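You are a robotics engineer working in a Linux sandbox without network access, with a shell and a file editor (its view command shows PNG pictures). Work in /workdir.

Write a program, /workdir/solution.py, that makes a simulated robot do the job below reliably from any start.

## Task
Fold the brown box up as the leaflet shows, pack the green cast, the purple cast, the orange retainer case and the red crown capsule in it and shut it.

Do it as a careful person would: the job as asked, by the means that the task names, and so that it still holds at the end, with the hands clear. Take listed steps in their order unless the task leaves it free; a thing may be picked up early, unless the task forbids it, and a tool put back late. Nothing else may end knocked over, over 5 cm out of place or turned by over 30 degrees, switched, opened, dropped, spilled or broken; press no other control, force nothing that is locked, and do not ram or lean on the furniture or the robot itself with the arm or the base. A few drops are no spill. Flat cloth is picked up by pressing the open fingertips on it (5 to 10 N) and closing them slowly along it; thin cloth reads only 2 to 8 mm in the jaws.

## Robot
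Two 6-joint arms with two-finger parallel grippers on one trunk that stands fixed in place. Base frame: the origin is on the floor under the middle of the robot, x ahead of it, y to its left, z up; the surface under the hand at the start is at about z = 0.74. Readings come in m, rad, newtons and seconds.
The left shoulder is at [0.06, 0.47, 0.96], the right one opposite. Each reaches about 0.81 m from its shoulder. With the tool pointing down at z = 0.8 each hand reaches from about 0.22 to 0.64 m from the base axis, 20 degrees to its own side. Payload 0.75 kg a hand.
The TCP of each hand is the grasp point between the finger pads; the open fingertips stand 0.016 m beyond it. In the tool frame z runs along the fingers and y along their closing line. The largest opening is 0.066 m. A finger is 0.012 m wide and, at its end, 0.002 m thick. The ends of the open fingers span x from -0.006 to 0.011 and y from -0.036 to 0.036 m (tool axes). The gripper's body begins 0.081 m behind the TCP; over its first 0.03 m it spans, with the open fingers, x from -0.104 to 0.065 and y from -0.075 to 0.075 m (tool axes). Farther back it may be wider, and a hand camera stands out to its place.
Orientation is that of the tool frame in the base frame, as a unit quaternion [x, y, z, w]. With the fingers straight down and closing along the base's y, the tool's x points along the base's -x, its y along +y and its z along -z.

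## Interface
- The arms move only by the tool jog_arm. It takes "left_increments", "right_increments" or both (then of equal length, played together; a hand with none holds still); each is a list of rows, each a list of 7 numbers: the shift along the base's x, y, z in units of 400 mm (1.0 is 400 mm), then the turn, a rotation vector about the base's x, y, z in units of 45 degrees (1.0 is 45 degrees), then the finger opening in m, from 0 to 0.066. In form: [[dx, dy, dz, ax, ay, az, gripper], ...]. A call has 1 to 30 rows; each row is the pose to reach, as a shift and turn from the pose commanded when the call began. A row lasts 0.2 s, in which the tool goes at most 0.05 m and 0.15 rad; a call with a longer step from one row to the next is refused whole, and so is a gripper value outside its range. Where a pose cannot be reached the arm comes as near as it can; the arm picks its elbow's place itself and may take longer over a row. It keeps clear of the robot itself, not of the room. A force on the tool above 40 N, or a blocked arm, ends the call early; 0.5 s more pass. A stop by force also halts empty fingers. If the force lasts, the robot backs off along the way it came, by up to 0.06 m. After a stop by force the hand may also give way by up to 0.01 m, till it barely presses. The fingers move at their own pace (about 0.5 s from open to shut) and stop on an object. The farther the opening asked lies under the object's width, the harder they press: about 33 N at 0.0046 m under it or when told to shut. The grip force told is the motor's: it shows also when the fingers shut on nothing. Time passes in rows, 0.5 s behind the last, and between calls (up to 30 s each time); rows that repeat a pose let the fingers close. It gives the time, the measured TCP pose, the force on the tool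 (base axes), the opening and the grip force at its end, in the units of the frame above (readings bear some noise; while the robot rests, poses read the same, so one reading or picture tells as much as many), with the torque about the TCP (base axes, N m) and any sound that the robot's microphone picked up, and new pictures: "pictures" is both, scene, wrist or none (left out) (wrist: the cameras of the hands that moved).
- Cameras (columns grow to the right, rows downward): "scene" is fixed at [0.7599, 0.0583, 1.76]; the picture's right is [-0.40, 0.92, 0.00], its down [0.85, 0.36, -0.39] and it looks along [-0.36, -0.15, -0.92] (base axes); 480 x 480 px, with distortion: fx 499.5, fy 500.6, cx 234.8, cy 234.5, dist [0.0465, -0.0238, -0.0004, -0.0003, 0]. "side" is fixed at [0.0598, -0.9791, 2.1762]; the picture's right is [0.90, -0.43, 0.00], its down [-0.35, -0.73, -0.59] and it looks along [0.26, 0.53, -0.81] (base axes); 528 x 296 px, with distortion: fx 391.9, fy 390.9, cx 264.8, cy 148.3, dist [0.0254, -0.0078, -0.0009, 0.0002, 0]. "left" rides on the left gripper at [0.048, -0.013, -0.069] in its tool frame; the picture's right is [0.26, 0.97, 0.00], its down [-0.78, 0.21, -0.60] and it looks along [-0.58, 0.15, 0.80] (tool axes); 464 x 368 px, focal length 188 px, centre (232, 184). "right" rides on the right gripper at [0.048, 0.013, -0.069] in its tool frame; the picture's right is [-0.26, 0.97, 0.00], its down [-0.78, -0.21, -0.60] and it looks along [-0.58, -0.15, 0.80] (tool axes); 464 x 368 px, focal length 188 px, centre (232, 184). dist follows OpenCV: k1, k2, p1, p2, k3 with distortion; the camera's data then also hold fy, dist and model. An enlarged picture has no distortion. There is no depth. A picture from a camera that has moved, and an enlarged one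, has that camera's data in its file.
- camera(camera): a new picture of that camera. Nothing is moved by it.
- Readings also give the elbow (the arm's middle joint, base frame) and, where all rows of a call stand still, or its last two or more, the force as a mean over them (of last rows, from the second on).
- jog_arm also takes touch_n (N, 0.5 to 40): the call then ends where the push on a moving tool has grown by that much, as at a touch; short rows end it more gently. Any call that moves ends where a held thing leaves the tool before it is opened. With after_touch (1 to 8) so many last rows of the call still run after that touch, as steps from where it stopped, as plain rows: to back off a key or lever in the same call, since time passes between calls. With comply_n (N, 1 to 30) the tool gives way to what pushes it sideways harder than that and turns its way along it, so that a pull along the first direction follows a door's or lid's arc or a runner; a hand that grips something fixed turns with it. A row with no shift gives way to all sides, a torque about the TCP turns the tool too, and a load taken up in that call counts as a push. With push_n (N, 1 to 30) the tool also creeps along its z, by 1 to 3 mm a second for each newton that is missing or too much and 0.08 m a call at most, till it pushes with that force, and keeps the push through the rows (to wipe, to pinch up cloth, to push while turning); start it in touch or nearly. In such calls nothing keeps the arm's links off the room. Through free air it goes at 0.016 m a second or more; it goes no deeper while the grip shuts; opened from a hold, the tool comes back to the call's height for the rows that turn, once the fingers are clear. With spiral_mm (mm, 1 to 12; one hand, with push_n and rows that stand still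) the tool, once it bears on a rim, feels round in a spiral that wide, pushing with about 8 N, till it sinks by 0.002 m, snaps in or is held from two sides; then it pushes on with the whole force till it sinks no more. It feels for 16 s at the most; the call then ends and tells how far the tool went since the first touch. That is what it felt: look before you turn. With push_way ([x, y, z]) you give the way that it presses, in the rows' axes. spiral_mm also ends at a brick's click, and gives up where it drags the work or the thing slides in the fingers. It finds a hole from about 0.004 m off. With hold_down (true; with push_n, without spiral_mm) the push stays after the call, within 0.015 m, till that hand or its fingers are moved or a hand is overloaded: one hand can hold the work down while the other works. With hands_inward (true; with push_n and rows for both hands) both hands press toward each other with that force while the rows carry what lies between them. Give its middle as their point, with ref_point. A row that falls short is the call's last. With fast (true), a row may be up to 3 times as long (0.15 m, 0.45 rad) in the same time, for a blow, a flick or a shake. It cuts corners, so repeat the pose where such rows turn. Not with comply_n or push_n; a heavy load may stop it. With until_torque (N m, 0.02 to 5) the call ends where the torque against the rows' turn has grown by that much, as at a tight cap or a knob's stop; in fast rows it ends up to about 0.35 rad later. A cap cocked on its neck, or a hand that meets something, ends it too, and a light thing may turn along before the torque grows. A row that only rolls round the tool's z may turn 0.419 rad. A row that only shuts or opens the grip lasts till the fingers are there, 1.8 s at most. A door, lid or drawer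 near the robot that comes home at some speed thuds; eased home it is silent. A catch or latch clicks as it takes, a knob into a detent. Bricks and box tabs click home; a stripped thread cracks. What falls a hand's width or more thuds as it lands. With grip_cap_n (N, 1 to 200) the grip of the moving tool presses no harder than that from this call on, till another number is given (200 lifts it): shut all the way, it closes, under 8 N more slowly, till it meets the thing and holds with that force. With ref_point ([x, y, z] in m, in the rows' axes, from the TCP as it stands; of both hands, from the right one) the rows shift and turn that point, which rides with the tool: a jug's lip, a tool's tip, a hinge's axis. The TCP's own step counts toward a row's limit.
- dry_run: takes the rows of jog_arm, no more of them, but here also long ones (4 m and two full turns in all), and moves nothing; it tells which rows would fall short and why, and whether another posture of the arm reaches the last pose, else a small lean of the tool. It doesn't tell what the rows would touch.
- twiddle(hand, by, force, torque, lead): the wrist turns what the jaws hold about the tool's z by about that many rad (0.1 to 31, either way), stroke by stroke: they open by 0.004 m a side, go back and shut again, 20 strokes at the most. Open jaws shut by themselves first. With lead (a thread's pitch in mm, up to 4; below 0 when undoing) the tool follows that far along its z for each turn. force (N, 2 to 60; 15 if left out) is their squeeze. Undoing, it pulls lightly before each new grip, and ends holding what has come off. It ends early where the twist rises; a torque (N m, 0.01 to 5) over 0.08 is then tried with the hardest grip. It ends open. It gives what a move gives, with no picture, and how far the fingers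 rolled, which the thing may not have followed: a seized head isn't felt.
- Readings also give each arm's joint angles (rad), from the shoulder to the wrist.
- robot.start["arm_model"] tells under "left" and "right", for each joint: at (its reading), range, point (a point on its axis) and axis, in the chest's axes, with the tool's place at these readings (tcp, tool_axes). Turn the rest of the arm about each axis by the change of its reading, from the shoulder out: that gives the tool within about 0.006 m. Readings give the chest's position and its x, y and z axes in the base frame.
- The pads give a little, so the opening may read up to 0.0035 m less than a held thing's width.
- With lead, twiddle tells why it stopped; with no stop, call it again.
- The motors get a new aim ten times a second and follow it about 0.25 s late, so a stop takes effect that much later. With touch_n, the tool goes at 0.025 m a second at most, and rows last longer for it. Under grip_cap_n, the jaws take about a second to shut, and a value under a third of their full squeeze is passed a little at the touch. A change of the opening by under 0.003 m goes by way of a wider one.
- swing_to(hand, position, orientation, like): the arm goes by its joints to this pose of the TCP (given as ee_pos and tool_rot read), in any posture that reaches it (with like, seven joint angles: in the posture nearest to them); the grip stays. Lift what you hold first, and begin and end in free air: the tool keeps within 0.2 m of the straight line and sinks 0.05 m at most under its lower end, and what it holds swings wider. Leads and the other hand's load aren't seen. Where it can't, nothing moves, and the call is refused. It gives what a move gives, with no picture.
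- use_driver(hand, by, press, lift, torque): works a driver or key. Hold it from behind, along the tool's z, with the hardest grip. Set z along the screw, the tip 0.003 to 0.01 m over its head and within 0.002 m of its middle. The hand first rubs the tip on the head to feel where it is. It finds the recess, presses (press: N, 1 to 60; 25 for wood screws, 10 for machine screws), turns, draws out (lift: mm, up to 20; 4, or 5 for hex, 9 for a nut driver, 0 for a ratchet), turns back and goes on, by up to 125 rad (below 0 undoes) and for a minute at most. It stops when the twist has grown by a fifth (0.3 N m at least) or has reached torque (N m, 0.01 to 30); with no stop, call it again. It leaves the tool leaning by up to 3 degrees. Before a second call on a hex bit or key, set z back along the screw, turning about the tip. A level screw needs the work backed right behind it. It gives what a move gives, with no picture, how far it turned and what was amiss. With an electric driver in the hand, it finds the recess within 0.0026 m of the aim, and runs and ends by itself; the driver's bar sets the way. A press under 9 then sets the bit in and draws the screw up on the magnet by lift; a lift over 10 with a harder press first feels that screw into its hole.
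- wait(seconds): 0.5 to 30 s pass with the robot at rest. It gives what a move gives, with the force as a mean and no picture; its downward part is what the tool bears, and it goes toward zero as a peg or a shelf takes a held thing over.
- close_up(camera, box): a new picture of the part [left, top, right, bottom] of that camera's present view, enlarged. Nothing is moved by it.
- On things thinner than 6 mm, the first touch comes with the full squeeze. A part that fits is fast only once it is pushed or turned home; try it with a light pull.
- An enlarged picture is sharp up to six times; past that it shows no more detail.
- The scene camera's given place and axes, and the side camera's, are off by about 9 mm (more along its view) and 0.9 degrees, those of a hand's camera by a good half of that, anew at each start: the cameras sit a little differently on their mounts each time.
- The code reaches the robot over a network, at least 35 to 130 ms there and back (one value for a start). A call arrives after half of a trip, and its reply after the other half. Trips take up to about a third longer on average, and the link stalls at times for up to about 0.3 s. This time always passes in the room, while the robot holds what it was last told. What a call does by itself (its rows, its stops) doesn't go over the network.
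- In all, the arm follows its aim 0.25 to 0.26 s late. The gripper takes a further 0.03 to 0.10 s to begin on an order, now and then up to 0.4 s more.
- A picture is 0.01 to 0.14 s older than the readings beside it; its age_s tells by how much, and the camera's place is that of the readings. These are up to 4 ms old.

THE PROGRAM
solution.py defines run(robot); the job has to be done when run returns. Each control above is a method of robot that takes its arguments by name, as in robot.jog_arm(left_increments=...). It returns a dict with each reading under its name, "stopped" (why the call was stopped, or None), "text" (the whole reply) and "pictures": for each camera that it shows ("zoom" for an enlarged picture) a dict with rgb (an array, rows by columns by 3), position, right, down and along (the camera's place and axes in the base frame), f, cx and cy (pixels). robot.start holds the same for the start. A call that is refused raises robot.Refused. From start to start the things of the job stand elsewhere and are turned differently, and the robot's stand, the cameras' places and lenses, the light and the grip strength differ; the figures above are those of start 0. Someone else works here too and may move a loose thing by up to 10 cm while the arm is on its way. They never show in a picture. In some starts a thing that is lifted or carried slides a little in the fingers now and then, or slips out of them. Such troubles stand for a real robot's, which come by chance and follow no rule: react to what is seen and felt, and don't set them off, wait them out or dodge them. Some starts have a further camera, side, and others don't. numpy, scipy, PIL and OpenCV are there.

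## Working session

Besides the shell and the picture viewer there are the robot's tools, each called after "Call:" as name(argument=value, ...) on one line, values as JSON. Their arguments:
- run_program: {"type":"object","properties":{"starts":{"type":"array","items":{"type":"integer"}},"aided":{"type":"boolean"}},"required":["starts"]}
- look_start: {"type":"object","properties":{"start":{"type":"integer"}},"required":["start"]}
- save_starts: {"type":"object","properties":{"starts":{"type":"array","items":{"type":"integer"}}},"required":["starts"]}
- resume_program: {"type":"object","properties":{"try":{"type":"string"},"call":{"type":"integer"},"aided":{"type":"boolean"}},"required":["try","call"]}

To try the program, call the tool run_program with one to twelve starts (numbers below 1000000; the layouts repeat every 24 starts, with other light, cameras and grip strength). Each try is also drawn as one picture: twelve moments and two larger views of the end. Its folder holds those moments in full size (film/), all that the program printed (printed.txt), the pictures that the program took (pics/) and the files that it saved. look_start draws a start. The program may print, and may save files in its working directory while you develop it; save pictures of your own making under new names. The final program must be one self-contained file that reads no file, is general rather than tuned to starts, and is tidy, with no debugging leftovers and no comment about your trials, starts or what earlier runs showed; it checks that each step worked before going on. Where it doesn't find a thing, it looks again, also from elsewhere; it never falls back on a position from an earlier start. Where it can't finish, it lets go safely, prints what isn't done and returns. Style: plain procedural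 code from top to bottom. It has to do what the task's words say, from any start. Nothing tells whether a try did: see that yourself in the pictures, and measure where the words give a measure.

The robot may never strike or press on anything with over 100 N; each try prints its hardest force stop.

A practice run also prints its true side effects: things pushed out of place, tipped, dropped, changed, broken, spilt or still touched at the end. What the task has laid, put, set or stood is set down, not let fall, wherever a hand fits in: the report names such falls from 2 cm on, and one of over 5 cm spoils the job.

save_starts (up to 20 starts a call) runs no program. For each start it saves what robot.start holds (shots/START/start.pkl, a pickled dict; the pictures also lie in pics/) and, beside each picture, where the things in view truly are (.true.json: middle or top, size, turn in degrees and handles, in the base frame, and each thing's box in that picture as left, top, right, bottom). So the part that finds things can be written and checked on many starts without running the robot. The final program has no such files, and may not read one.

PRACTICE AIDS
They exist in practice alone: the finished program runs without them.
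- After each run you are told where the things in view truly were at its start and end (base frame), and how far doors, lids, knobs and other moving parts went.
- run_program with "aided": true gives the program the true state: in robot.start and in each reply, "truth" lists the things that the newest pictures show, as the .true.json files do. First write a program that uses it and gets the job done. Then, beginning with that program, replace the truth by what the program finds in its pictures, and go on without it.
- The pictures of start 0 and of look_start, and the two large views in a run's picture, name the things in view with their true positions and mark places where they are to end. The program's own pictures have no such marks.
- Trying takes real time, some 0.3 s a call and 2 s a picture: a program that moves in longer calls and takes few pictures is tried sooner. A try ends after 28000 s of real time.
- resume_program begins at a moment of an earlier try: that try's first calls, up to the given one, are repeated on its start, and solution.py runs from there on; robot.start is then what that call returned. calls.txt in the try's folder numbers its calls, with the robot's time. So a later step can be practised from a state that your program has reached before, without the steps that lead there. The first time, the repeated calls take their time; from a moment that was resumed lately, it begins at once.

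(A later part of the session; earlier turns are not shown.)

Call:
run_program(starts=[8,22,1,5,12,17], aided=true)

```text
start 8: the program ran to its end; ended at 227 s after 156 calls; force stops 1, the hardest at 40 N; side effects: post box right side is still touched; picture: runs/039_start8/film.png
truly, at the start (base frame, m): brown box middle [0.351, 0.011, 0.741], turned -2.0 degrees; green cast middle [0.339, -0.219, 0.758], turned -92.0 degrees; brown box inside top [0.351, 0.013, 0.743], turned -2.0 degrees; purple cast middle [0.438, -0.306, 0.758], turned -92.0 degrees; orange retainer case middle [0.442, -0.22, 0.757], turned -92.0 degrees; red crown capsule middle [0.338, -0.308, 0.755], turned -92.0 degrees; brown box back wall middle [0.354, 0.116, 0.741], turned to -0.0 degrees (shut 90.0, open 0.0); brown box right side middle [0.465, 0.007, 0.741], turned to 0.0 degrees (shut 90.0, open 0.0); brown box left side middle [0.237, 0.015, 0.741], turned to 0.0 degrees (shut 90.0, open 0.0); brown box right back ear middle [0.468, 0.111, 0.741], turned to 0.0 degrees (shut 90.0, open 0.0); brown box left back ear middle [0.24, 0.119, 0.741], turned to 0.0 degrees (shut 90.0, open 0.0); brown box front wall middle [0.347, -0.093, 0.741], turned to -0.0 degrees (shut 90.0, open 0.0); dispatch tray middle [0.389, -0.262, 0.746], turned -92.0 degrees; brown box lid middle [0.358, 0.215, 0.741], turned to 0.0 degrees (shut 90.0, open 0.0); brown box wall top middle [0.346, -0.119, 0.741], turned to -0.0 degrees (shut 90.0, open 0.0); brown box right front ear middle [0.461, -0.099, 0.741], turned to -0.0 degrees (shut 90.0, open 0.0)
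truly, at the end (base frame, m): brown box middle [0.383, 0.037, 0.742], turned -24.0 degrees; green cast middle [0.339, -0.219, 0.758], turned -92.0 degrees; brown box inside top [0.384, 0.039, 0.743], turned -24.0 degrees; purple cast middle [0.438, -0.306, 0.758], turned -92.0 degrees; orange retainer case middle [0.442, -0.22, 0.757], turned -92.0 degrees; red crown capsule middle [0.338, -0.308, 0.755], turned -92.0 degrees; brown box right side middle [0.488, -0.009, 0.741], turned to -0.0 degrees (shut 90.0, open 0.0); brown box right back ear middle [0.529, 0.087, 0.742], turned to 1.1 degrees (shut 90.0, open 0.0); brown box left back ear middle [0.32, 0.178, 0.742], turned to 0.0 degrees (shut 90.0, open 0.0); brown box left side middle [0.279, 0.083, 0.742], turned to 0.0 degrees (shut 90.0, open 0.0); brown box back wall middle [0.425, 0.133, 0.742], turned to 0.0 degrees (shut 90.0, open 0.0); brown box right front ear middle [0.445, -0.106, 0.742], turned to 0.1 degrees (shut 90.0, open 0.0); brown box left lid wing middle [0.37, 0.268, 0.742], turned to 0.2 degrees (shut 90.0, open 0.0); brown box right lid wing middle [0.561, 0.184, 0.742], turned to 0.3 degrees (shut 90.0, open 0.0); brown box front wall middle [0.342, -0.059, 0.742], turned to 0.0 degrees (shut 90.0, open 0.0); brown box left front ear middle [0.236, -0.015, 0.742], turned to 0.1 degrees (shut 90.0, open 0.0)
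truly, parts that move: brown box back wall turns from 90 (shut) to 0 (open) degrees: -0 at the start, -0.1 to -0 on the way, 0 at the end; brown box right side turns from 90 (shut) to 0 (open) degrees: 0 at the start, 0 to 0.1 on the way, -0 at the end; brown box left side turns from 90 (shut) to 0 (open) degrees: 0 at the start, 0 to 0.1 on the way, 0 at the end; brown box right back ear turns from 90 (shut) to 0 (open) degrees: 0 at the start, 0 to 1.2 on the way, 1.1 at the end; brown box left back ear turns from 90 (shut) to 0 (open) degrees: 0 at the start, 0 to 0 on the way, 0 at the end; brown box front wall turns from 90 (shut) to 0 (open) degrees: -0 at the start, -0.1 to -0 on the way, 0 at the end; brown box lid turns from 90 (shut) to 0 (open) degrees: 0 at the start, 0 to 0.1 on the way, -0 at the end; brown box wall top turns from 90 (shut) to 0 (open) degrees: -0 at the start, -0 to 1.2 on the way, 1.1 at the end

start 22: the program ran to its end; ended at 289 s after 182 calls; force stops 1, the hardest at 42 N; side effects: post box right side is still touched; picture: runs/039_start22/film.png
truly, at the start (base frame, m): brown box middle [0.439, 0.025, 0.741], turned -6.0 degrees; green cast middle [0.446, -0.232, 0.758], turned -91.0 degrees; brown box inside top [0.439, 0.027, 0.743], turned -6.0 degrees; purple cast middle [0.547, -0.317, 0.758], turned -91.0 degrees; orange retainer case middle [0.549, -0.231, 0.757], turned -91.0 degrees; red crown capsule middle [0.447, -0.321, 0.755], turned -91.0 degrees; brown box left side middle [0.326, 0.036, 0.741], turned to 0.0 degrees (shut 90.0, open 0.0); brown box left back ear middle [0.336, 0.14, 0.741], turned to 0.0 degrees (shut 90.0, open 0.0); brown box left front ear middle [0.315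, -0.07, 0.741], turned to -0.0 degrees (shut 90.0, open 0.0); brown box back wall middle [0.449, 0.129, 0.741], turned to -0.0 degrees (shut 90.0, open 0.0); brown box front wall middle [0.429, -0.078, 0.741], turned to -0.0 degrees (shut 90.0, open 0.0); teal t-shirt middle [0.486, -0.55, 0.785], its own corners (two of the hem, then the upper outer ends) [[0.53, -0.414, 0.746], [0.504, -0.55, 0.745], [0.409, -0.464, 0.747], [0.565, -0.48, 0.745]], the middle of its top edge [0.477, -0.69, 0.753], 13% lying open; brown box wall top middle [0.427, -0.104, 0.741], turned to -0.0 degrees (shut 90.0, open 0.0); dispatch tray middle [0.497, -0.274, 0.746], turned -91.0 degrees; brown box inner wall middle [0.424, -0.129, 0.741], turned to 0.0 degrees (shut 90.0, open 0.0); brown box right side middle [0.553, 0.014, 0.741], turned to 0.0 degrees (shut 90.0, open 0.0)
truly, at the end (base frame, m): brown box middle [0.423, 0.036, 0.741], turned -22.0 degrees; green cast middle [0.446, -0.232, 0.758], turned -91.0 degrees; brown box inside top [0.424, 0.038, 0.743], turned -22.0 degrees; purple cast middle [0.547, -0.317, 0.758], turned -91.0 degrees; orange retainer case middle [0.549, -0.231, 0.757], turned -91.0 degrees; red crown capsule middle [0.447, -0.321, 0.755], turned -91.0 degrees; brown box right side middle [0.529, -0.007, 0.741], turned to -0.0 degrees (shut 90.0, open 0.0); brown box right back ear middle [0.568, 0.089, 0.742], turned to 1.3 degrees (shut 90.0, open 0.0); brown box left back ear middle [0.357, 0.175, 0.742], turned to 0.1 degrees (shut 90.0, open 0.0); brown box left side middle [0.317, 0.08, 0.742], turned to 0.1 degrees (shut 90.0, open 0.0); brown box back wall middle [0.463, 0.133, 0.742], turned to 0.0 degrees (shut 90.0, open 0.0); brown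 box right front ear middle [0.488, -0.106, 0.742], turned to 0.4 degrees (shut 90.0, open 0.0); brown box left lid wing middle [0.405, 0.267, 0.742], turned to 0.3 degrees (shut 90.0, open 0.0); brown box right lid wing middle [0.598, 0.188, 0.742], turned to 0.4 degrees (shut 90.0, open 0.0); brown box front wall middle [0.384, -0.06, 0.742], turned to 0.1 degrees (shut 90.0, open 0.0); brown box left front ear middle [0.277, -0.019, 0.742], turned to 0.0 degrees (shut 90.0, open 0.0)
truly, parts that move: brown box left side turns from 90 (shut) to 0 (open) degrees: 0 at the start, 0 to 0.1 on the way, 0.1 at the end; brown box left back ear turns from 90 (shut) to 0 (open) degrees: 0 at the start, 0 to 0.1 on the way, 0.1 at the end; brown box left front ear turns from 90 (shut) to 0 (open) degrees: -0 at the start, -0 to 0.1 on the way, 0 at the end; brown box back wall turns from 90 (shut) to 0 (open) degrees: -0 at the start, -0.1 to 0.1 on the way, 0 at the end; brown box front wall turns from 90 (shut) to 0 (open) degrees: -0 at the start, -0.1 to 0.1 on the way, 0.1 at the end; brown box wall top turns from 90 (shut) to 0 (open) degrees: -0 at the start, -0 to 0.6 on the way, 0.6 at the end; brown box inner wall turns from 90 (shut) to 0 (open) degrees: 0 at the start, 0 to 0 on the way, -0 at the end; brown box right side turns from 90 (shut) to 0 (open) degrees: 0 at the start, 0 to 0 on the way, -0 at the end

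start 1: the program ran to its end; ended at 224 s after 151 calls; force stops 1, the hardest at 43 N; side effects: post box right side is still touched; picture: runs/039_start1/film.png
truly, at the start (base frame, m): brown box middle [0.355, 0.014, 0.741], turned -31.0 degrees; green cast middle [0.367, -0.23, 0.758], turned -87.0 degrees; brown box inside top [0.356, 0.015, 0.743], turned -31.0 degrees; purple cast middle [0.473, -0.309, 0.758], turned -87.0 degrees; orange retainer case middle [0.47, -0.223, 0.757], turned -87.0 degrees; red crown capsule middle [0.373, -0.319, 0.755], turned -87.0 degrees; teal t-shirt middle [0.386, -0.55, 0.785], its own corners (two of the hem, then the upper outer ends) [[0.43, -0.414, 0.746], [0.404, -0.55, 0.745], [0.309, -0.464, 0.747], [0.465, -0.48, 0.745]], the middle of its top edge [0.377, -0.69, 0.753], 13% lying open; dispatch tray middle [0.42, -0.269, 0.746], turned -87.0 degrees; brown box left side middle [0.257, 0.073, 0.741], turned to 0.0 degrees (shut 90.0, open 0.0); grey laundry basket middle [0.515, -0.55, 0.765], turned -90.0 degrees; brown box left front ear middle [0.202, -0.019, 0.741], turned to -0.0 degrees (shut 90.0, open 0.0); brown box front wall middle [0.301, -0.076, 0.741], turned to -0.0 degrees (shut 90.0, open 0.0); brown box left back ear middle [0.311, 0.161, 0.741], turned to 0.0 degrees (shut 90.0, open 0.0); brown box wall top middle [0.288, -0.098, 0.741], turned to -0.0 degrees (shut 90.0, open 0.0); brown box back wall middle [0.409, 0.103, 0.741], turned to -0.0 degrees (shut 90.0, open 0.0); brown box right front ear middle [0.397, -0.137, 0.741], turned to -0.0 degrees (shut 90.0, open 0.0)
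truly, at the end (base frame, m): brown box middle [0.376, 0.045, 0.741], turned -26.0 degrees; green cast middle [0.367, -0.23, 0.758], turned -87.0 degrees; brown box inside top [0.376, 0.046, 0.743], turned -26.0 degrees; purple cast middle [0.473, -0.309, 0.758], turned -87.0 degrees; orange retainer case middle [0.47, -0.223, 0.757], turned -87.0 degrees; red crown capsule middle [0.373, -0.319, 0.755], turned -87.0 degrees; brown box right side middle [0.478, -0.005, 0.741], turned to -0.0 degrees (shut 90.0, open 0.0); brown box right back ear middle [0.523, 0.089, 0.742], turned to 1.2 degrees (shut 90.0, open 0.0); brown box left back ear middle [0.318, 0.188, 0.742], turned to 0.0 degrees (shut 90.0, open 0.0); brown box left side middle [0.273, 0.095, 0.742], turned to 0.0 degrees (shut 90.0, open 0.0); brown box back wall middle [0.421, 0.139, 0.742], turned to 0.0 degrees (shut 90.0, open 0.0); brown box right front ear middle [0.432, -0.101, 0.742], turned to 0.2 degrees (shut 90.0, open 0.0); brown box left lid wing middle [0.371, 0.276, 0.742], turned to 0.3 degrees (shut 90.0, open 0.0); brown box right lid wing middle [0.559, 0.185, 0.742], turned to 0.1 degrees (shut 90.0, open 0.0); brown box front wall middle [0.33, -0.049, 0.742], turned to 0.1 degrees (shut 90.0, open 0.0); brown box left front ear middle [0.226, -0.002, 0.742], turned to 0.1 degrees (shut 90.0, open 0.0)
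truly, parts that move: brown box left side turns from 90 (shut) to 0 (open) degrees: 0 at the start, 0 to 0 on the way, 0 at the end; brown box left front ear turns from 90 (shut) to 0 (open) degrees: -0 at the start, -0 to 0.1 on the way, 0.1 at the end; brown box front wall turns from 90 (shut) to 0 (open) degrees: -0 at the start, -0.1 to 0.1 on the way, 0.1 at the end; brown box left back ear turns from 90 (shut) to 0 (open) degrees: 0 at the start, 0 to 0 on the way, 0 at the end; brown box wall top turns from 90 (shut) to 0 (open) degrees: -0 at the start, -0 to 0.7 on the way, 0.7 at the end; brown box back wall turns from 90 (shut) to 0 (open) degrees: -0 at the start, -0.1 to 0.2 on the way, 0 at the end; brown box right front ear turns from 90 (shut) to 0 (open) degrees: -0 at the start, -0 to 0.2 on the way, 0.2 at the end; brown box left lid wing turns from 90 (shut) to 0 (open) degrees: 0 at the start, 0 to 0.3 on the way, 0.3 at the end

start 5: the program ran to its end; ended at 45 s after 33 calls; force stops 0; side effects: none; picture: runs/039_start5/film.png
truly, at the start (base frame, m): brown box middle [0.394, 0.043, 0.741], turned -17.0 degrees; green cast middle [0.462, -0.225, 0.758], turned -93.0 degrees; brown box inside top [0.394, 0.045, 0.743], turned -17.0 degrees; purple cast middle [0.559, -0.314, 0.758], turned -93.0 degrees; orange retainer case middle [0.565, -0.228, 0.757], turned -93.0 degrees; red crown capsule middle [0.459, -0.314, 0.755], turned -93.0 degrees; brown box left side middle [0.285, 0.076, 0.741], turned to 0.0 degrees (shut 90.0, open 0.0); dispatch tray middle [0.511, -0.269, 0.746], turned -93.0 degrees; brown box front wall middle [0.364, -0.057, 0.741], turned to -0.0 degrees (shut 90.0, open 0.0);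 brown box left front ear middle [0.254, -0.026, 0.741], turned to -0.0 degrees (shut 90.0, open 0.0); brown box wall top middle [0.357, -0.082, 0.741], turned to -0.0 degrees (shut 90.0, open 0.0); brown box back wall middle [0.424, 0.143, 0.741], turned to -0.0 degrees (shut 90.0, open 0.0); brown box left back ear middle [0.315, 0.175, 0.741], turned to 0.0 degrees (shut 90.0, open 0.0); brown box inner wall middle [0.349, -0.106, 0.741], turned to 0.0 degrees (shut 90.0, open 0.0); brown box right side middle [0.503, 0.01, 0.741], turned to 0.0 degrees (shut 90.0, open 0.0); brown box right front ear middle [0.472, -0.092, 0.741], turned to -0.0 degrees (shut 90.0, open 0.0)
truly, at the end (base frame, m): brown box middle [0.394, 0.043, 0.741], turned -17.0 degrees; green cast middle [0.462, -0.225, 0.758], turned -93.0 degrees; brown box inside top [0.394, 0.045, 0.743], turned -17.0 degrees; purple cast middle [0.559, -0.314, 0.758], turned -93.0 degrees; orange retainer case middle [0.565, -0.228, 0.757], turned -93.0 degrees; red crown capsule middle [0.459, -0.314, 0.755], turned -93.0 degrees; brown box left back ear middle [0.315, 0.175, 0.741], turned to 0.0 degrees (shut 90.0, open 0.0); brown box left lid wing middle [0.354, 0.27, 0.741], turned to 0.0 degrees (shut 90.0, open 0.0); brown box back wall middle [0.424, 0.143, 0.741], turned to -0.0 degrees (shut 90.0, open 0.0); brown box lid middle [0.453, 0.238, 0.741], turned to 0.0 degrees (shut 90.0, open 0.0); brown box left side middle [0.285, 0.076, 0.741], turned to 0.0 degrees (shut 90.0, open 0.0); brown box lid flap middle [0.48, 0.328, 0.741], turned to 0.0 degrees (shut 90.0, open 0.0); brown box right lid wing middle [0.553, 0.21, 0.741], turned to 0.0 degrees (shut 90.0, open 0.0); brown box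 right back ear middle [0.533, 0.109, 0.741], turned to 0.0 degrees (shut 90.0, open 0.0); brown box right side middle [0.503, 0.01, 0.741], turned to 0.0 degrees (shut 90.0, open 0.0); brown box left front ear middle [0.254, -0.026, 0.741], turned to -0.0 degrees (shut 90.0, open 0.0)
truly, parts that move: brown box left side turns from 90 (shut) to 0 (open) degrees: 0 at the start, 0 to 0 on the way, 0 at the end; brown box front wall turns from 90 (shut) to 0 (open) degrees: -0 at the start, -0 to -0 on the way, -0 at the end; brown box left front ear turns from 90 (shut) to 0 (open) degrees: -0 at the start, -0 to -0 on the way, -0 at the end; brown box wall top turns from 90 (shut) to 0 (open) degrees: -0 at the start, -0 to -0 on the way, -0 at the end; brown box back wall turns from 90 (shut) to 0 (open) degrees: -0 at the start, -0 to -0 on the way, -0 at the end; brown box left back ear turns from 90 (shut) to 0 (open) degrees: 0 at the start, 0 to 0 on the way, 0 at the end; brown box inner wall turns from 90 (shut) to 0 (open) degrees: 0 at the start, 0 to 0 on the way, 0 at the end; brown box right side turns from 90 (shut) to 0 (open) degrees: 0 at the start, 0 to 0 on the way, 0 at the end
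TROUBLE a pose is out of the left hand's reach

start 12: the program ran to its end; ended at 258 s after 169 calls; force stops 1, the hardest at 43 N; side effects: post box right side is still touched; picture: runs/039_start12/film.png
truly, at the start (base frame, m): brown box middle [0.402, 0.047, 0.741], turned 21.0 degrees; green cast middle [0.362, -0.224, 0.758], turned -96.0 degrees; brown box inside top [0.401, 0.048, 0.743], turned 21.0 degrees; purple cast middle [0.454, -0.319, 0.758], turned -96.0 degrees; orange retainer case middle [0.465, -0.233, 0.757], turned -96.0 degrees; red crown capsule middle [0.354, -0.312, 0.755], turned -96.0 degrees; brown box left side middle [0.296, 0.006, 0.741], turned to 0.0 degrees (shut 90.0, open 0.0); brown box back wall middle [0.364, 0.144, 0.741], turned to -0.0 degrees (shut 90.0, open 0.0); brown box left back ear middle [0.258, 0.102, 0.741], turned to 0.0 degrees (shut 90.0, open 0.0); brown box front wall middle [0.44, -0.05, 0.741], turned to -0.0 degrees (shut 90.0, open 0.0); dispatch tray middle [0.409, -0.271, 0.746], turned -96.0 degrees; brown box left front ear middle [0.334, -0.094, 0.741], turned to -0.0 degrees (shut 90.0, open 0.0); teal t-shirt middle [0.386, -0.55, 0.785], its own corners (two of the hem, then the upper outer ends) [[0.43, -0.414, 0.746], [0.405, -0.55, 0.745], [0.309, -0.464, 0.747], [0.465, -0.48, 0.745]], the middle of its top edge [0.377, -0.689, 0.753], 13% lying open; brown box wall top middle [0.449, -0.075, 0.741], turned to -0.0 degrees (shut 90.0, open 0.0); brown box right side middle [0.509, 0.088, 0.741], turned to 0.0 degrees (shut 90.0, open 0.0); brown box inner wall middle [0.458, -0.098, 0.741], turned to 0.0 degrees (shut 90.0, open 0.0)
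truly, at the end (base frame, m): brown box middle [0.374, 0.044, 0.741], turned -25.0 degrees; green cast middle [0.362, -0.224, 0.758], turned -96.0 degrees; brown box inside top [0.374, 0.045, 0.743], turned -25.0 degrees; purple cast middle [0.454, -0.319, 0.758], turned -96.0 degrees; orange retainer case middle [0.465, -0.233, 0.757], turned -96.0 degrees; red crown capsule middle [0.354, -0.312, 0.755], turned -96.0 degrees; brown box right side middle [0.477, -0.004, 0.741], turned to -0.0 degrees (shut 90.0, open 0.0); brown box right back ear middle [0.52, 0.091, 0.742], turned to 1.3 degrees (shut 90.0, open 0.0); brown box left back ear middle [0.313, 0.186, 0.742], turned to 0.0 degrees (shut 90.0, open 0.0); brown box left side middle [0.27, 0.091, 0.742], turned to 0.0 degrees (shut 90.0, open 0.0); brown box back wall middle [0.417, 0.139, 0.742], turned to 0.0 degrees (shut 90.0, open 0.0); brown box right front ear middle [0.433, -0.101, 0.742], turned to 0.2 degrees (shut 90.0, open 0.0); brown box left lid wing middle [0.365, 0.275, 0.742], turned to 0.4 degrees (shut 90.0, open 0.0); brown box right lid wing middle [0.554, 0.188, 0.742], turned to 0.3 degrees (shut 90.0, open 0.0); brown box front wall middle [0.33, -0.051, 0.742], turned to 0.2 degrees (shut 90.0, open 0.0); brown box left front ear middle [0.225, -0.006, 0.742], turned to 0.5 degrees (shut 90.0, open 0.0)
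truly, parts that move: brown box left side turns from 90 (shut) to 0 (open) degrees: 0 at the start, -0.1 to 0.1 on the way, 0 at the end; brown box back wall turns from 90 (shut) to 0 (open) degrees: -0 at the start, -0.1 to 0.1 on the way, 0 at the end; brown box left back ear turns from 90 (shut) to 0 (open) degrees: 0 at the start, 0 to 0 on the way, 0 at the end; brown box front wall turns from 90 (shut) to 0 (open) degrees: -0 at the start, -0.1 to 0.2 on the way, 0.2 at the end; brown box left front ear turns from 90 (shut) to 0 (open) degrees: -0 at the start, -0 to 0.5 on the way, 0.5 at the end; brown box wall top turns from 90 (shut) to 0 (open) degrees: -0 at the start, -0 to 1 on the way, 1 at the end; brown box right side turns from 90 (shut) to 0 (open) degrees: 0 at the start, 0 to 0.1 on the way, -0 at the end; brown box inner wall turns from 90 (shut) to 0 (open) degrees: 0 at the start, 0 to 0 on the way, -0 at the end

start 17: the program ran to its end; ended at 225 s after 152 calls; force stops 1, the hardest at 42 N; side effects: post box right side is still touched; picture: runs/039_start17/film.png
truly, at the start (base frame, m): brown box middle [0.288, -0.053, 0.741], turned -8.0 degrees; green cast middle [0.269, -0.291, 0.758], turned -90.0 degrees; brown box inside top [0.289, -0.051, 0.743], turned -8.0 degrees; purple cast middle [0.371, -0.375, 0.758], turned -90.0 degrees; orange retainer case middle [0.372, -0.289, 0.757], turned -90.0 degrees; red crown capsule middle [0.271, -0.38, 0.755], turned -90.0 degrees; brown box back wall middle [0.303, 0.051, 0.741], turned to -0.0 degrees (shut 90.0, open 0.0); brown box front wall middle [0.274, -0.156, 0.741], turned to -0.0 degrees (shut 90.0, open 0.0); brown box left side middle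 [0.175, -0.037, 0.741], turned to 0.0 degrees (shut 90.0, open 0.0); brown box right side middle [0.401, -0.068, 0.741], turned to 0.0 degrees (shut 90.0, open 0.0); dispatch tray middle [0.321, -0.333, 0.746], turned -90.0 degrees; brown box wall top middle [0.271, -0.182, 0.741], turned to -0.0 degrees (shut 90.0, open 0.0); brown box left back ear middle [0.19, 0.065, 0.741], turned to 0.0 degrees (shut 90.0, open 0.0); brown box left front ear middle [0.161, -0.143, 0.741], turned to -0.0 degrees (shut 90.0, open 0.0); brown box inner wall middle [0.267, -0.207, 0.741], turned to 0.0 degrees (shut 90.0, open 0.0); brown box right back ear middle [0.415, 0.034, 0.741], turned to 0.0 degrees (shut 90.0, open 0.0)
truly, at the end (base frame, m): brown box middle [0.375, 0.04, 0.741], turned -25.0 degrees; green cast middle [0.269, -0.291, 0.758], turned -90.0 degrees; brown box inside top [0.375, 0.041, 0.743], turned -25.0 degrees; purple cast middle [0.371, -0.375, 0.758], turned -90.0 degrees; orange retainer case middle [0.372, -0.289, 0.757], turned -90.0 degrees; red crown capsule middle [0.271, -0.38, 0.755], turned -90.0 degrees; brown box right side middle [0.478, -0.009, 0.741], turned to -0.0 degrees (shut 90.0, open 0.0); brown box right back ear middle [0.522, 0.085, 0.742], turned to 1.2 degrees (shut 90.0, open 0.0); brown box left back ear middle [0.316, 0.182, 0.742], turned to 0.0 degrees (shut 90.0, open 0.0); brown box left side middle [0.271, 0.089, 0.742], turned to 0.0 degrees (shut 90.0, open 0.0); brown box back wall middle [0.419, 0.134, 0.742], turned to 0.0 degrees (shut 90.0, open 0.0); brown box right front ear middle [0.432, -0.105, 0.742], turned to 0.2 degrees (shut 90.0, open 0.0); brown box left lid wing middle [0.369, 0.271, 0.742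], turned to 0.2 degrees (shut 90.0, open 0.0); brown box right lid wing middle [0.557, 0.182, 0.742], turned to 0.5 degrees (shut 90.0, open 0.0); brown box front wall middle [0.33, -0.054, 0.742], turned to 0.0 degrees (shut 90.0, open 0.0); brown box left front ear middle [0.226, -0.008, 0.742], turned to 0.1 degrees (shut 90.0, open 0.0)
truly, parts that move: brown box back wall turns from 90 (shut) to 0 (open) degrees: -0 at the start, -0.2 to 0.1 on the way, 0 at the end; brown box front wall turns from 90 (shut) to 0 (open) degrees: -0 at the start, -0.1 to 0.1 on the way, 0 at the end; brown box left side turns from 90 (shut) to 0 (open) degrees: 0 at the start, 0 to 0.1 on the way, 0 at the end; brown box right side turns from 90 (shut) to 0 (open) degrees: 0 at the start, 0 to 0.2 on the way, -0 at the end; brown box wall top turns from 90 (shut) to 0 (open) degrees: -0 at the start, -0 to 1.1 on the way, 1.1 at the end; brown box left back ear turns from 90 (shut) to 0 (open) degrees: 0 at the start, 0 to 0.1 on the way, 0 at the end; brown box left front ear turns from 90 (shut) to 0 (open) degrees: -0 at the start, -0 to 0.1 on the way, 0.1 at the end; brown box inner wall turns from 90 (shut) to 0 (open) degrees: 0 at the start, 0 to 0 on the way, -0 at the end
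```

```bash
cd /workdir && ls && cat tmp/e.py && for d in runs/039_start*; do echo "== $d"; cat $d/log.txt; done
```

```text
__pycache__
bak
dev
mk.sh
pics
runs
shots
solution.py
src
start0
tmp
def both_park():
    for h in HANDS: park(h,0.1)
def lk(*n,name=None):
    both_park();c=look(n);print('LOOK',now['box'],{k:(round(now['angles'].get(k,0)),c[k]) for k in n})
    if name: show(overview(),name)
def st(h='right'):
    r=now['reply'];print('  ',h,mm(fingertip(h,1)),mm(fingertip(h,-1)),r[h+'_gripper_width'],r[h+'_grip_force'],r[h+'_force'])
def items_data():
    D={'pics':[]}
    plain=now['scene']['picture']
    r=now['robot'].camera(camera='scene');T={t['name']:t for t in r['truth']}
    D['truth']=T;D['plain']=take('scene')
    names=['green cast','purple cast','orange retainer case','red crown capsule']
    c=np.mean([T[n]['centre'] for n in names],0)
    px,d=project(plain,camera_pose(plain),c);half=int(0.14*plain['f']/d[0]);u,v=np.clip(px[0],half,480-half)
    D['zoom']=take('scene',[int(u-half),int(v-half),int(u+half),int(v+half)])
    for n in names:
        for roll in (0,):
            move('right',[(np.r_[T[n]['centre'][:2],TABLE+0.075],aim(0,0,T[n]['yaw']+90+roll))],grip=OPEN,rest=1)
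            D['pics'].append((n,take('right')))
    move('right',[park_pose('right')])
    for p in [D['plain'],D['zoom']]+[p for n,p in D['pics']]: del p['smooth']
    D['state']=state();pickle.dump(D,open('items.pkl','wb'))
def trial(cap,tilt,ff,down,goal=12):
    hand='left';hinge=(np.array([0.0915,0.066,0.0015]),-X,UP);axes=ry(-tilt)@aim(0,0,-90);R=0.2282;way=-1;edge=on_arc(hinge,0,R);out=hinge[1]
    travel(hand,finger_at(edge+0.008*out+0.014*UP,axes,way,OPEN),OPEN,0.03)
    move(hand,[finger_at(edge+0.007*out,axes,way,OPEN)],0.004,force=-down*UP)
    z0=fingertip(hand,way)[2]
    follow({hand:[where(hand)]*4},{hand:0.0},{hand:-down*UP},grip_cap_n=cap)
    w0,g0=now['reply']['left_gripper_width'],now['reply']['left_grip_force'];a,r=polar(fingertip(hand,way),hinge);z1=fingertip(hand,way)[2]
    res=[];b=a
    if w0>0.03:
        for g in (2,goal):
            b,r2=sweep(hand,hinge,way,[(b,r,axes,ff,0),(g,r,axes,ff,1)]);w=now['reply']['left_gripper_width'];res+=[round(b,1),round(w*1000,1),round((r2-R)*1000,1)]
            if w<0.03: break
        A=truth(quiet=True);res.append('fs=%.0f'%A.get('far side',-99))
        if w>0.03: sweep(hand,hinge,way,[(b,r,axes,ff,0),(2,r,axes,ff,0)])
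    follow({hand:[where(hand)]*2},{hand:OPEN},grip_cap_n=200)
    print('cap',cap,'tilt',tilt,'ff',ff,'down',down,'z %.1f %.1f w %.1f g %.1f r %.1f'%(z0*1000,z1*1000,w0*1000,g0,(r-R)*1000),res)
def run(robot):
    begin(robot);prepare_cameras();survey();items_data();mark('survey')
    place_blank(max(0.375,now['edge']+0.11),0.045,-25);mark('placed');CHECK[0]=False
    spot=(0.112,0.04,CARD);press('right',spot,lean_for('right',spot),24)
    for rep in range(1):
        for tilt in (12,7,20):
            for cap in (3,5,8):
                trial(cap,tilt,1.5*cap,4)
    for cap in (3,5,8): trial(cap,12,1.5*cap,8)
== runs/039_start1
0.9486685 [312 210 201 162 164  98 140 143 130 152 126 153 114]
MARK survey t 77.5
placed [ 0.3757  0.0478 -0.439 ] [ 0.375   0.045  -0.4363]
MARK placed t 108.6
cap 3 tilt 12 ff 4.5 down 4 z 0.5 0.5 w 57.2 g 1.5 r 10.0 [4.3, 39.3, -5.1, 16.3, 1.5, -12.4, 'fs=-0']
cap 5 tilt 12 ff 7.5 down 4 z 0.4 0.4 w 52.4 g 3.2 r 9.4 [5.5, 28.1, -13.2, 'fs=-0']
   >> stopped in row 2 (right hand): the force on the tool passed its limit at 43 N (the readings are from after the stop); the commanded pose is now the measured one
cap 8 tilt 12 ff 12.0 down 4 z 0.4 0.1 w 44.3 g 5.6 r 6.7 [1.0, 35.2, -0.1, 15.7, 0.0, -20.0, 'fs=-0']
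cap 3 tilt 7 ff 4.5 down 4 z 0.3 0.4 w 56.8 g 3.4 r 8.7 [4.0, 42.8, -5.4, 15.2, 15.8, -9.9, 'fs=-0']
cap 5 tilt 7 ff 7.5 down 4 z 0.3 0.4 w 54.3 g 2.7 r 9.1 [4.5, 43.3, -6.8, 15.7, 19.4, -11.3, 'fs=-0']
cap 8 tilt 7 ff 12.0 down 4 z 0.5 0.1 w 50.0 g 4.4 r 7.8 [6.0, 32.5, -17.5, 16.3, 11.6, -15.8, 'fs=0']
cap 3 tilt 20 ff 4.5 down 4 z 0.9 0.9 w 53.0 g 1.4 r 7.8 [5.3, 27.2, -9.2, 'fs=0']
cap 5 tilt 20 ff 7.5 down 4 z 1.0 0.8 w 47.7 g 1.8 r 5.9 [5.5, 27.6, -12.6, 'fs=-0']
cap 8 tilt 20 ff 12.0 down 4 z 0.9 1.0 w 46.7 g 0.8 r 4.0 [5.7, 32.1, -13.7, 18.2, 0.0, -19.8, 'fs=0']
cap 3 tilt 12 ff 4.5 down 8 z 0.4 0.6 w 51.7 g 3.5 r 13.7 [4.3, 34.6, -1.3, 16.1, 0.0, -7.1, 'fs=-0']
cap 5 tilt 12 ff 7.5 down 8 z 0.5 0.5 w 53.0 g 3.6 r 15.5 [5.2, 31.7, -4.9, 16.4, 0.0, -6.7, 'fs=-0']
cap 8 tilt 12 ff 12.0 down 8 z 0.5 0.4 w 50.5 g 3.8 r 14.2 [6.0, 36.9, -8.8, 18.1, 0.0, -14.2, 'fs=-0']
== runs/039_start12
  !! left move<survey<run reach 0.388 pitch 0.78 roll 2.92 lift 0.42 
0.95280683 [348 200 200 174 160 135 156 167 163 164 162  97 116]
MARK survey t 77.7
refound 0.94653547 [ 0.378   0.04   -0.3473] [ 0.3721  0.0449 -0.5567]
placed [ 0.3785  0.0383 -0.3195] [ 0.375   0.045  -0.4363]
placed [ 0.3754  0.0447 -0.4292] [ 0.375   0.045  -0.4363]
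MARK placed t 141.0
cap 3 tilt 12 ff 4.5 down 4 z 1.2 1.0 w 53.6 g 2.6 r 6.7 [4.0, 36.7, -6.6, 14.8, 12.6, -9.5, 'fs=-0']
cap 5 tilt 12 ff 7.5 down 4 z 1.2 1.0 w 50.4 g 2.9 r 6.8 [5.2, 32.8, -11.0, 15.7, 9.4, -12.5, 'fs=-0']
cap 8 tilt 12 ff 12.0 down 4 z 1.3 1.1 w 53.3 g 5.0 r 7.7 [5.6, 41.2, -12.9, 16.3, 18.9, -15.2, 'fs=-0']
cap 3 tilt 7 ff 4.5 down 4 z 0.7 0.7 w 57.2 g 4.0 r 8.1 [3.8, 42.4, -4.9, 14.6, 18.5, -10.0, 'fs=-0']
cap 5 tilt 7 ff 7.5 down 4 z 0.8 1.0 w 58.1 g 3.0 r 9.6 [4.1, 48.8, -3.8, 15.4, 24.8, -10.6, 'fs=-0']
   >> stopped in row 2 (right hand): the force on the tool passed its limit at 43 N (the readings are from after the stop); the commanded pose is now the measured one
cap 8 tilt 7 ff 12.0 down 4 z 0.9 0.8 w 53.2 g 5.0 r 8.4 [1.3, 42.6, -2.8, 13.8, 15.6, -12.8, 'fs=0']
cap 3 tilt 20 ff 4.5 down 4 z 1.6 1.6 w 53.2 g 1.4 r 8.0 [4.0, 40.6, -2.2, 15.5, 13.7, -9.1, 'fs=-0']
cap 5 tilt 20 ff 7.5 down 4 z 1.5 1.7 w 48.4 g 3.4 r 4.4 [4.5, 38.5, -7.6, 16.5, 7.2, -15.2, 'fs=-0']
cap 8 tilt 20 ff 12.0 down 4 z 1.5 1.6 w 47.8 g 2.7 r 7.4 [5.5, 33.1, -9.8, 16.8, 11.1, -13.1, 'fs=-0']
cap 3 tilt 12 ff 4.5 down 8 z 1.1 1.4 w 54.5 g 3.0 r 12.6 [3.8, 40.6, -0.4, 15.3, 13.5, -6.1, 'fs=-0']
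cap 5 tilt 12 ff 7.5 down 8 z 1.2 0.9 w 54.0 g 3.2 r 11.4 [5.3, 23.4, -12.3, 'fs=-0']
cap 8 tilt 12 ff 12.0 down 8 z 1.2 1.0 w 54.0 g 3.8 r 11.6 [5.2, 36.0, -10.9, 17.1, 8.1, -13.0, 'fs=-0']
== runs/039_start17
0.91087973 [285 179 164 181 149 123 151 141 127 133 127 135  96]
MARK survey t 77.2
  !! right move<press<slide_box reach 0.316 pitch 0.22 roll 0.00 lift 0.59 finger/tray 1
  !! right press<slide_box<place_blank reach 0.315 pitch 0.20 roll 0.02 lift 0.59 finger/tray 1
refound 0.95764923 [ 0.374   0.04   -0.4295] [ 0.3834  0.0548 -0.4819]
placed [ 0.3742  0.0413 -0.4325] [ 0.375   0.045  -0.4363]
MARK placed t 108.9
cap 3 tilt 12 ff 4.5 down 4 z 0.0 -0.0 w 50.0 g 2.1 r 5.9 [4.3, 33.5, -7.4, 15.2, 8.8, -10.3, 'fs=-0']
   >> stopped in row 2 (right hand): the force on the tool passed its limit at 42 N (the readings are from after the stop); the commanded pose is now the measured one
cap 5 tilt 12 ff 7.5 down 4 z 0.1 0.2 w 50.5 g 3.5 r 7.2 [1.2, 39.5, -1.5, 14.0, 0.0, -16.0, 'fs=0']
cap 8 tilt 12 ff 12.0 down 4 z 0.3 0.0 w 49.3 g 4.2 r 8.5 [5.4, 33.8, -13.6, 16.3, 11.8, -14.4, 'fs=-0']
cap 3 tilt 7 ff 4.5 down 4 z -0.1 0.1 w 51.7 g 1.5 r 5.3 [3.8, 40.8, -8.1, 15.0, 13.0, -14.4, 'fs=-0']
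cap 5 tilt 7 ff 7.5 down 4 z -0.1 -0.2 w 50.5 g 3.2 r 6.0 [4.1, 41.3, -8.6, 15.4, 14.3, -15.0, 'fs=-0']
cap 8 tilt 7 ff 12.0 down 4 z 0.2 0.0 w 47.5 g 5.0 r 6.8 [5.2, 34.5, -14.6, 17.4, 0.0, -23.1, 'fs=0']
cap 3 tilt 20 ff 4.5 down 4 z 0.4 0.5 w 39.0 g 0.1 r 0.8 [4.7, 15.5, -14.3, 'fs=0']
cap 5 tilt 20 ff 7.5 down 4 z 0.4 0.6 w 47.5 g 0.1 r 4.3 [4.7, 32.5, -9.1, 16.7, 0.0, -16.4, 'fs=-0']
cap 8 tilt 20 ff 12.0 down 4 z 0.5 0.7 w 45.2 g 1.0 r 4.6 [6.7, 15.5, -20.0, 'fs=-0']
cap 3 tilt 12 ff 4.5 down 8 z 0.2 0.4 w 52.7 g 3.1 r 14.6 [4.3, 33.3, 0.6, 15.3, 0.8, -5.6, 'fs=-0']
cap 5 tilt 12 ff 7.5 down 8 z 0.0 0.1 w 53.7 g 2.9 r 12.8 [4.1, 42.5, -2.2, 15.6, 15.5, -6.9, 'fs=-0']
cap 8 tilt 12 ff 12.0 down 8 z 0.1 0.1 w 52.2 g 3.9 r 13.1 [5.9, 37.0, -9.5, 16.2, 16.0, -8.2, 'fs=-0']
== runs/039_start22
  !! left move<survey<run reach 0.457 pitch 0.91 roll 2.90 lift 0.61 
0.9411075 [322 183 166 182 126 111 149 157 135 146 125 153 101]
MARK survey t 79.5
refound 0.95482004 [ 0.43    0.036  -0.3306] [ 0.4118  0.047  -0.4877]
placed [ 0.4323  0.0329 -0.3131] [ 0.414   0.045  -0.4363]
refound 0.96206546 [ 0.426   0.04   -0.3501] [ 0.4122  0.0462 -0.4548]
placed [ 0.4266  0.0378 -0.3552] [ 0.414   0.045  -0.4363]
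placed [ 0.422   0.039  -0.3815] [ 0.414   0.045  -0.4363]
MARK placed t 169.9
cap 3 tilt 12 ff 4.5 down 4 z 1.9 1.9 w 53.9 g 2.7 r 8.4 [4.0, 40.9, -4.6, 15.0, 13.6, -8.7, 'fs=-0']
cap 5 tilt 12 ff 7.5 down 4 z 1.6 1.9 w 55.6 g 2.2 r 9.7 [4.5, 44.4, -5.5, 16.9, 0.0, -19.4, 'fs=-0']
cap 8 tilt 12 ff 12.0 down 4 z 1.9 1.5 w 46.5 g 4.6 r 6.4 [5.8, 35.0, -12.9, 16.1, 14.0, -15.2, 'fs=-0']
cap 3 tilt 7 ff 4.5 down 4 z 1.5 1.5 w 57.7 g 1.9 r 10.8 [3.8, 43.7, -3.0, 15.8, 0.0, -16.1, 'fs=-0']
cap 5 tilt 7 ff 7.5 down 4 z 1.6 1.6 w 55.3 g 3.0 r 8.8 [4.4, 36.4, -9.8, 15.0, 15.4, -10.3, 'fs=-0']
cap 8 tilt 7 ff 12.0 down 4 z 1.6 1.6 w 52.8 g 3.3 r 8.6 [5.5, 39.2, -14.1, 16.0, 18.2, -13.7, 'fs=-0']
cap 3 tilt 20 ff 4.5 down 4 z 2.0 2.1 w 32.2 g 2.6 r -0.2 [4.6, 21.0, -12.1, 'fs=-0']
cap 5 tilt 20 ff 7.5 down 4 z 2.0 2.1 w 50.0 g 1.0 r 5.0 [5.2, 32.2, -11.0, 15.8, 10.1, -11.3, 'fs=-0']
cap 8 tilt 20 ff 12.0 down 4 z 2.0 2.2 w 38.5 g 0.0 r 0.6 [5.7, 22.0, -17.5, 'fs=-0']
cap 3 tilt 12 ff 4.5 down 8 z 1.6 1.5 w 54.9 g 3.4 r 9.1 [3.8, 40.9, -5.2, 14.8, 14.0, -8.4, 'fs=-0']
   >> stopped in row 2 (right hand): the force on the tool passed its limit at 42 N (the readings are from after the stop); the commanded pose is now the measured one
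cap 5 tilt 12 ff 7.5 down 8 z 1.6 1.7 w 54.2 g 2.8 r 10.5 [1.7, 42.3, 0.5, 13.3, 11.2, -9.2, 'fs=-0']
cap 8 tilt 12 ff 12.0 down 8 z 1.7 1.8 w 50.4 g 4.9 r 10.4 [5.8, 38.5, -11.1, 17.9, 0.0, -18.3, 'fs=-0']
== runs/039_start5
  !! left move<survey<run reach 0.393 pitch 0.79 roll 3.02 lift 0.43 
TROUBLE a pose is out of the left hand's reach
== runs/039_start8
  !! left move<survey<run reach 0.389 pitch 0.79 roll 2.90 lift 0.41 
0.952904 [349 201 200 183 158 109 168 187 127 134 123 156  82]
MARK survey t 78.3
refound 0.9719072 [ 0.378   0.044  -0.3934] [ 0.3773  0.0481 -0.4981]
placed [ 0.3769  0.0418 -0.3836] [ 0.375   0.045  -0.4363]
MARK placed t 110.2
   >> stopped in row 4 (right hand): the force on the tool passed its limit at 40 N (the readings are from after the stop); the commanded pose is now the measured one
cap 3 tilt 12 ff 4.5 down 4 z 1.1 1.3 w 53.4 g 2.0 r 11.5 [4.1, 40.6, -1.0, 15.1, 16.5, -6.3, 'fs=0']
cap 5 tilt 12 ff 7.5 down 4 z 1.1 1.2 w 51.5 g 3.0 r 9.0 [4.6, 34.6, -9.1, 15.5, 13.7, -9.0, 'fs=0']
cap 8 tilt 12 ff 12.0 down 4 z 1.1 1.2 w 52.9 g 2.8 r 11.8 [6.1, 23.4, -17.8, 'fs=0']
cap 3 tilt 7 ff 4.5 down 4 z 0.8 1.1 w 55.1 g 2.9 r 10.4 [3.8, 41.3, -4.5, 14.9, 17.3, -8.3, 'fs=0']
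cap 5 tilt 7 ff 7.5 down 4 z 1.0 1.0 w 56.2 g 3.7 r 10.8 [4.5, 39.6, -7.5, 15.4, 15.7, -9.5, 'fs=0']
cap 8 tilt 7 ff 12.0 down 4 z 0.8 1.1 w 54.1 g 5.2 r 11.8 [5.0, 40.6, -10.2, 15.9, 16.6, -12.2, 'fs=-0']
   >> left hand out of reach, approached as far as the arm can: row 1 (row 1: the arm would meet the robot's body; short by 0.004 m and 0.017 rad)
   >> left hand out of reach, approached as far as the arm can: row 1 (row 1: the arm would meet the robot's body; short by 0.01 m and 0.017 rad)
cap 3 tilt 20 ff 4.5 down 4 z 8.3 11.6 w 37.6 g 0.1 r -3.7 [4.7, 16.6, -18.1, 'fs=-0']
   >> left hand out of reach, approached as far as the arm can: row 1 (row 1: the arm would meet the robot's body; short by 0.004 m and 0.017 rad)
cap 5 tilt 20 ff 7.5 down 4 z 1.4 1.5 w 51.2 g 1.1 r 1.1 [4.1, 30.6, -13.4, 16.3, 0.0, -18.7, 'fs=0']
   >> left hand out of reach, approached as far as the arm can: row 1 (row 1: the arm would meet the robot's body; short by 0.006 m and 0.017 rad)
cap 8 tilt 20 ff 12.0 down 4 z 1.5 3.0 w 33.5 g 0.4 r -6.4 [5.8, 15.5, -23.6, 'fs=0']
cap 3 tilt 12 ff 4.5 down 8 z 0.7 0.8 w 52.3 g 4.1 r 12.8 [4.4, 35.6, -1.6, 14.8, 14.6, -2.1, 'fs=0']
cap 5 tilt 12 ff 7.5 down 8 z 1.1 0.8 w 53.6 g 2.6 r 12.1 [5.3, 30.6, -8.2, 15.9, 3.1, -7.9, 'fs=0']
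cap 8 tilt 12 ff 12.0 down 8 z 0.9 0.9 w 53.4 g 3.2 r 12.1 [5.5, 38.0, -8.9, 17.0, 8.8, -13.0, 'fs=-0']
```

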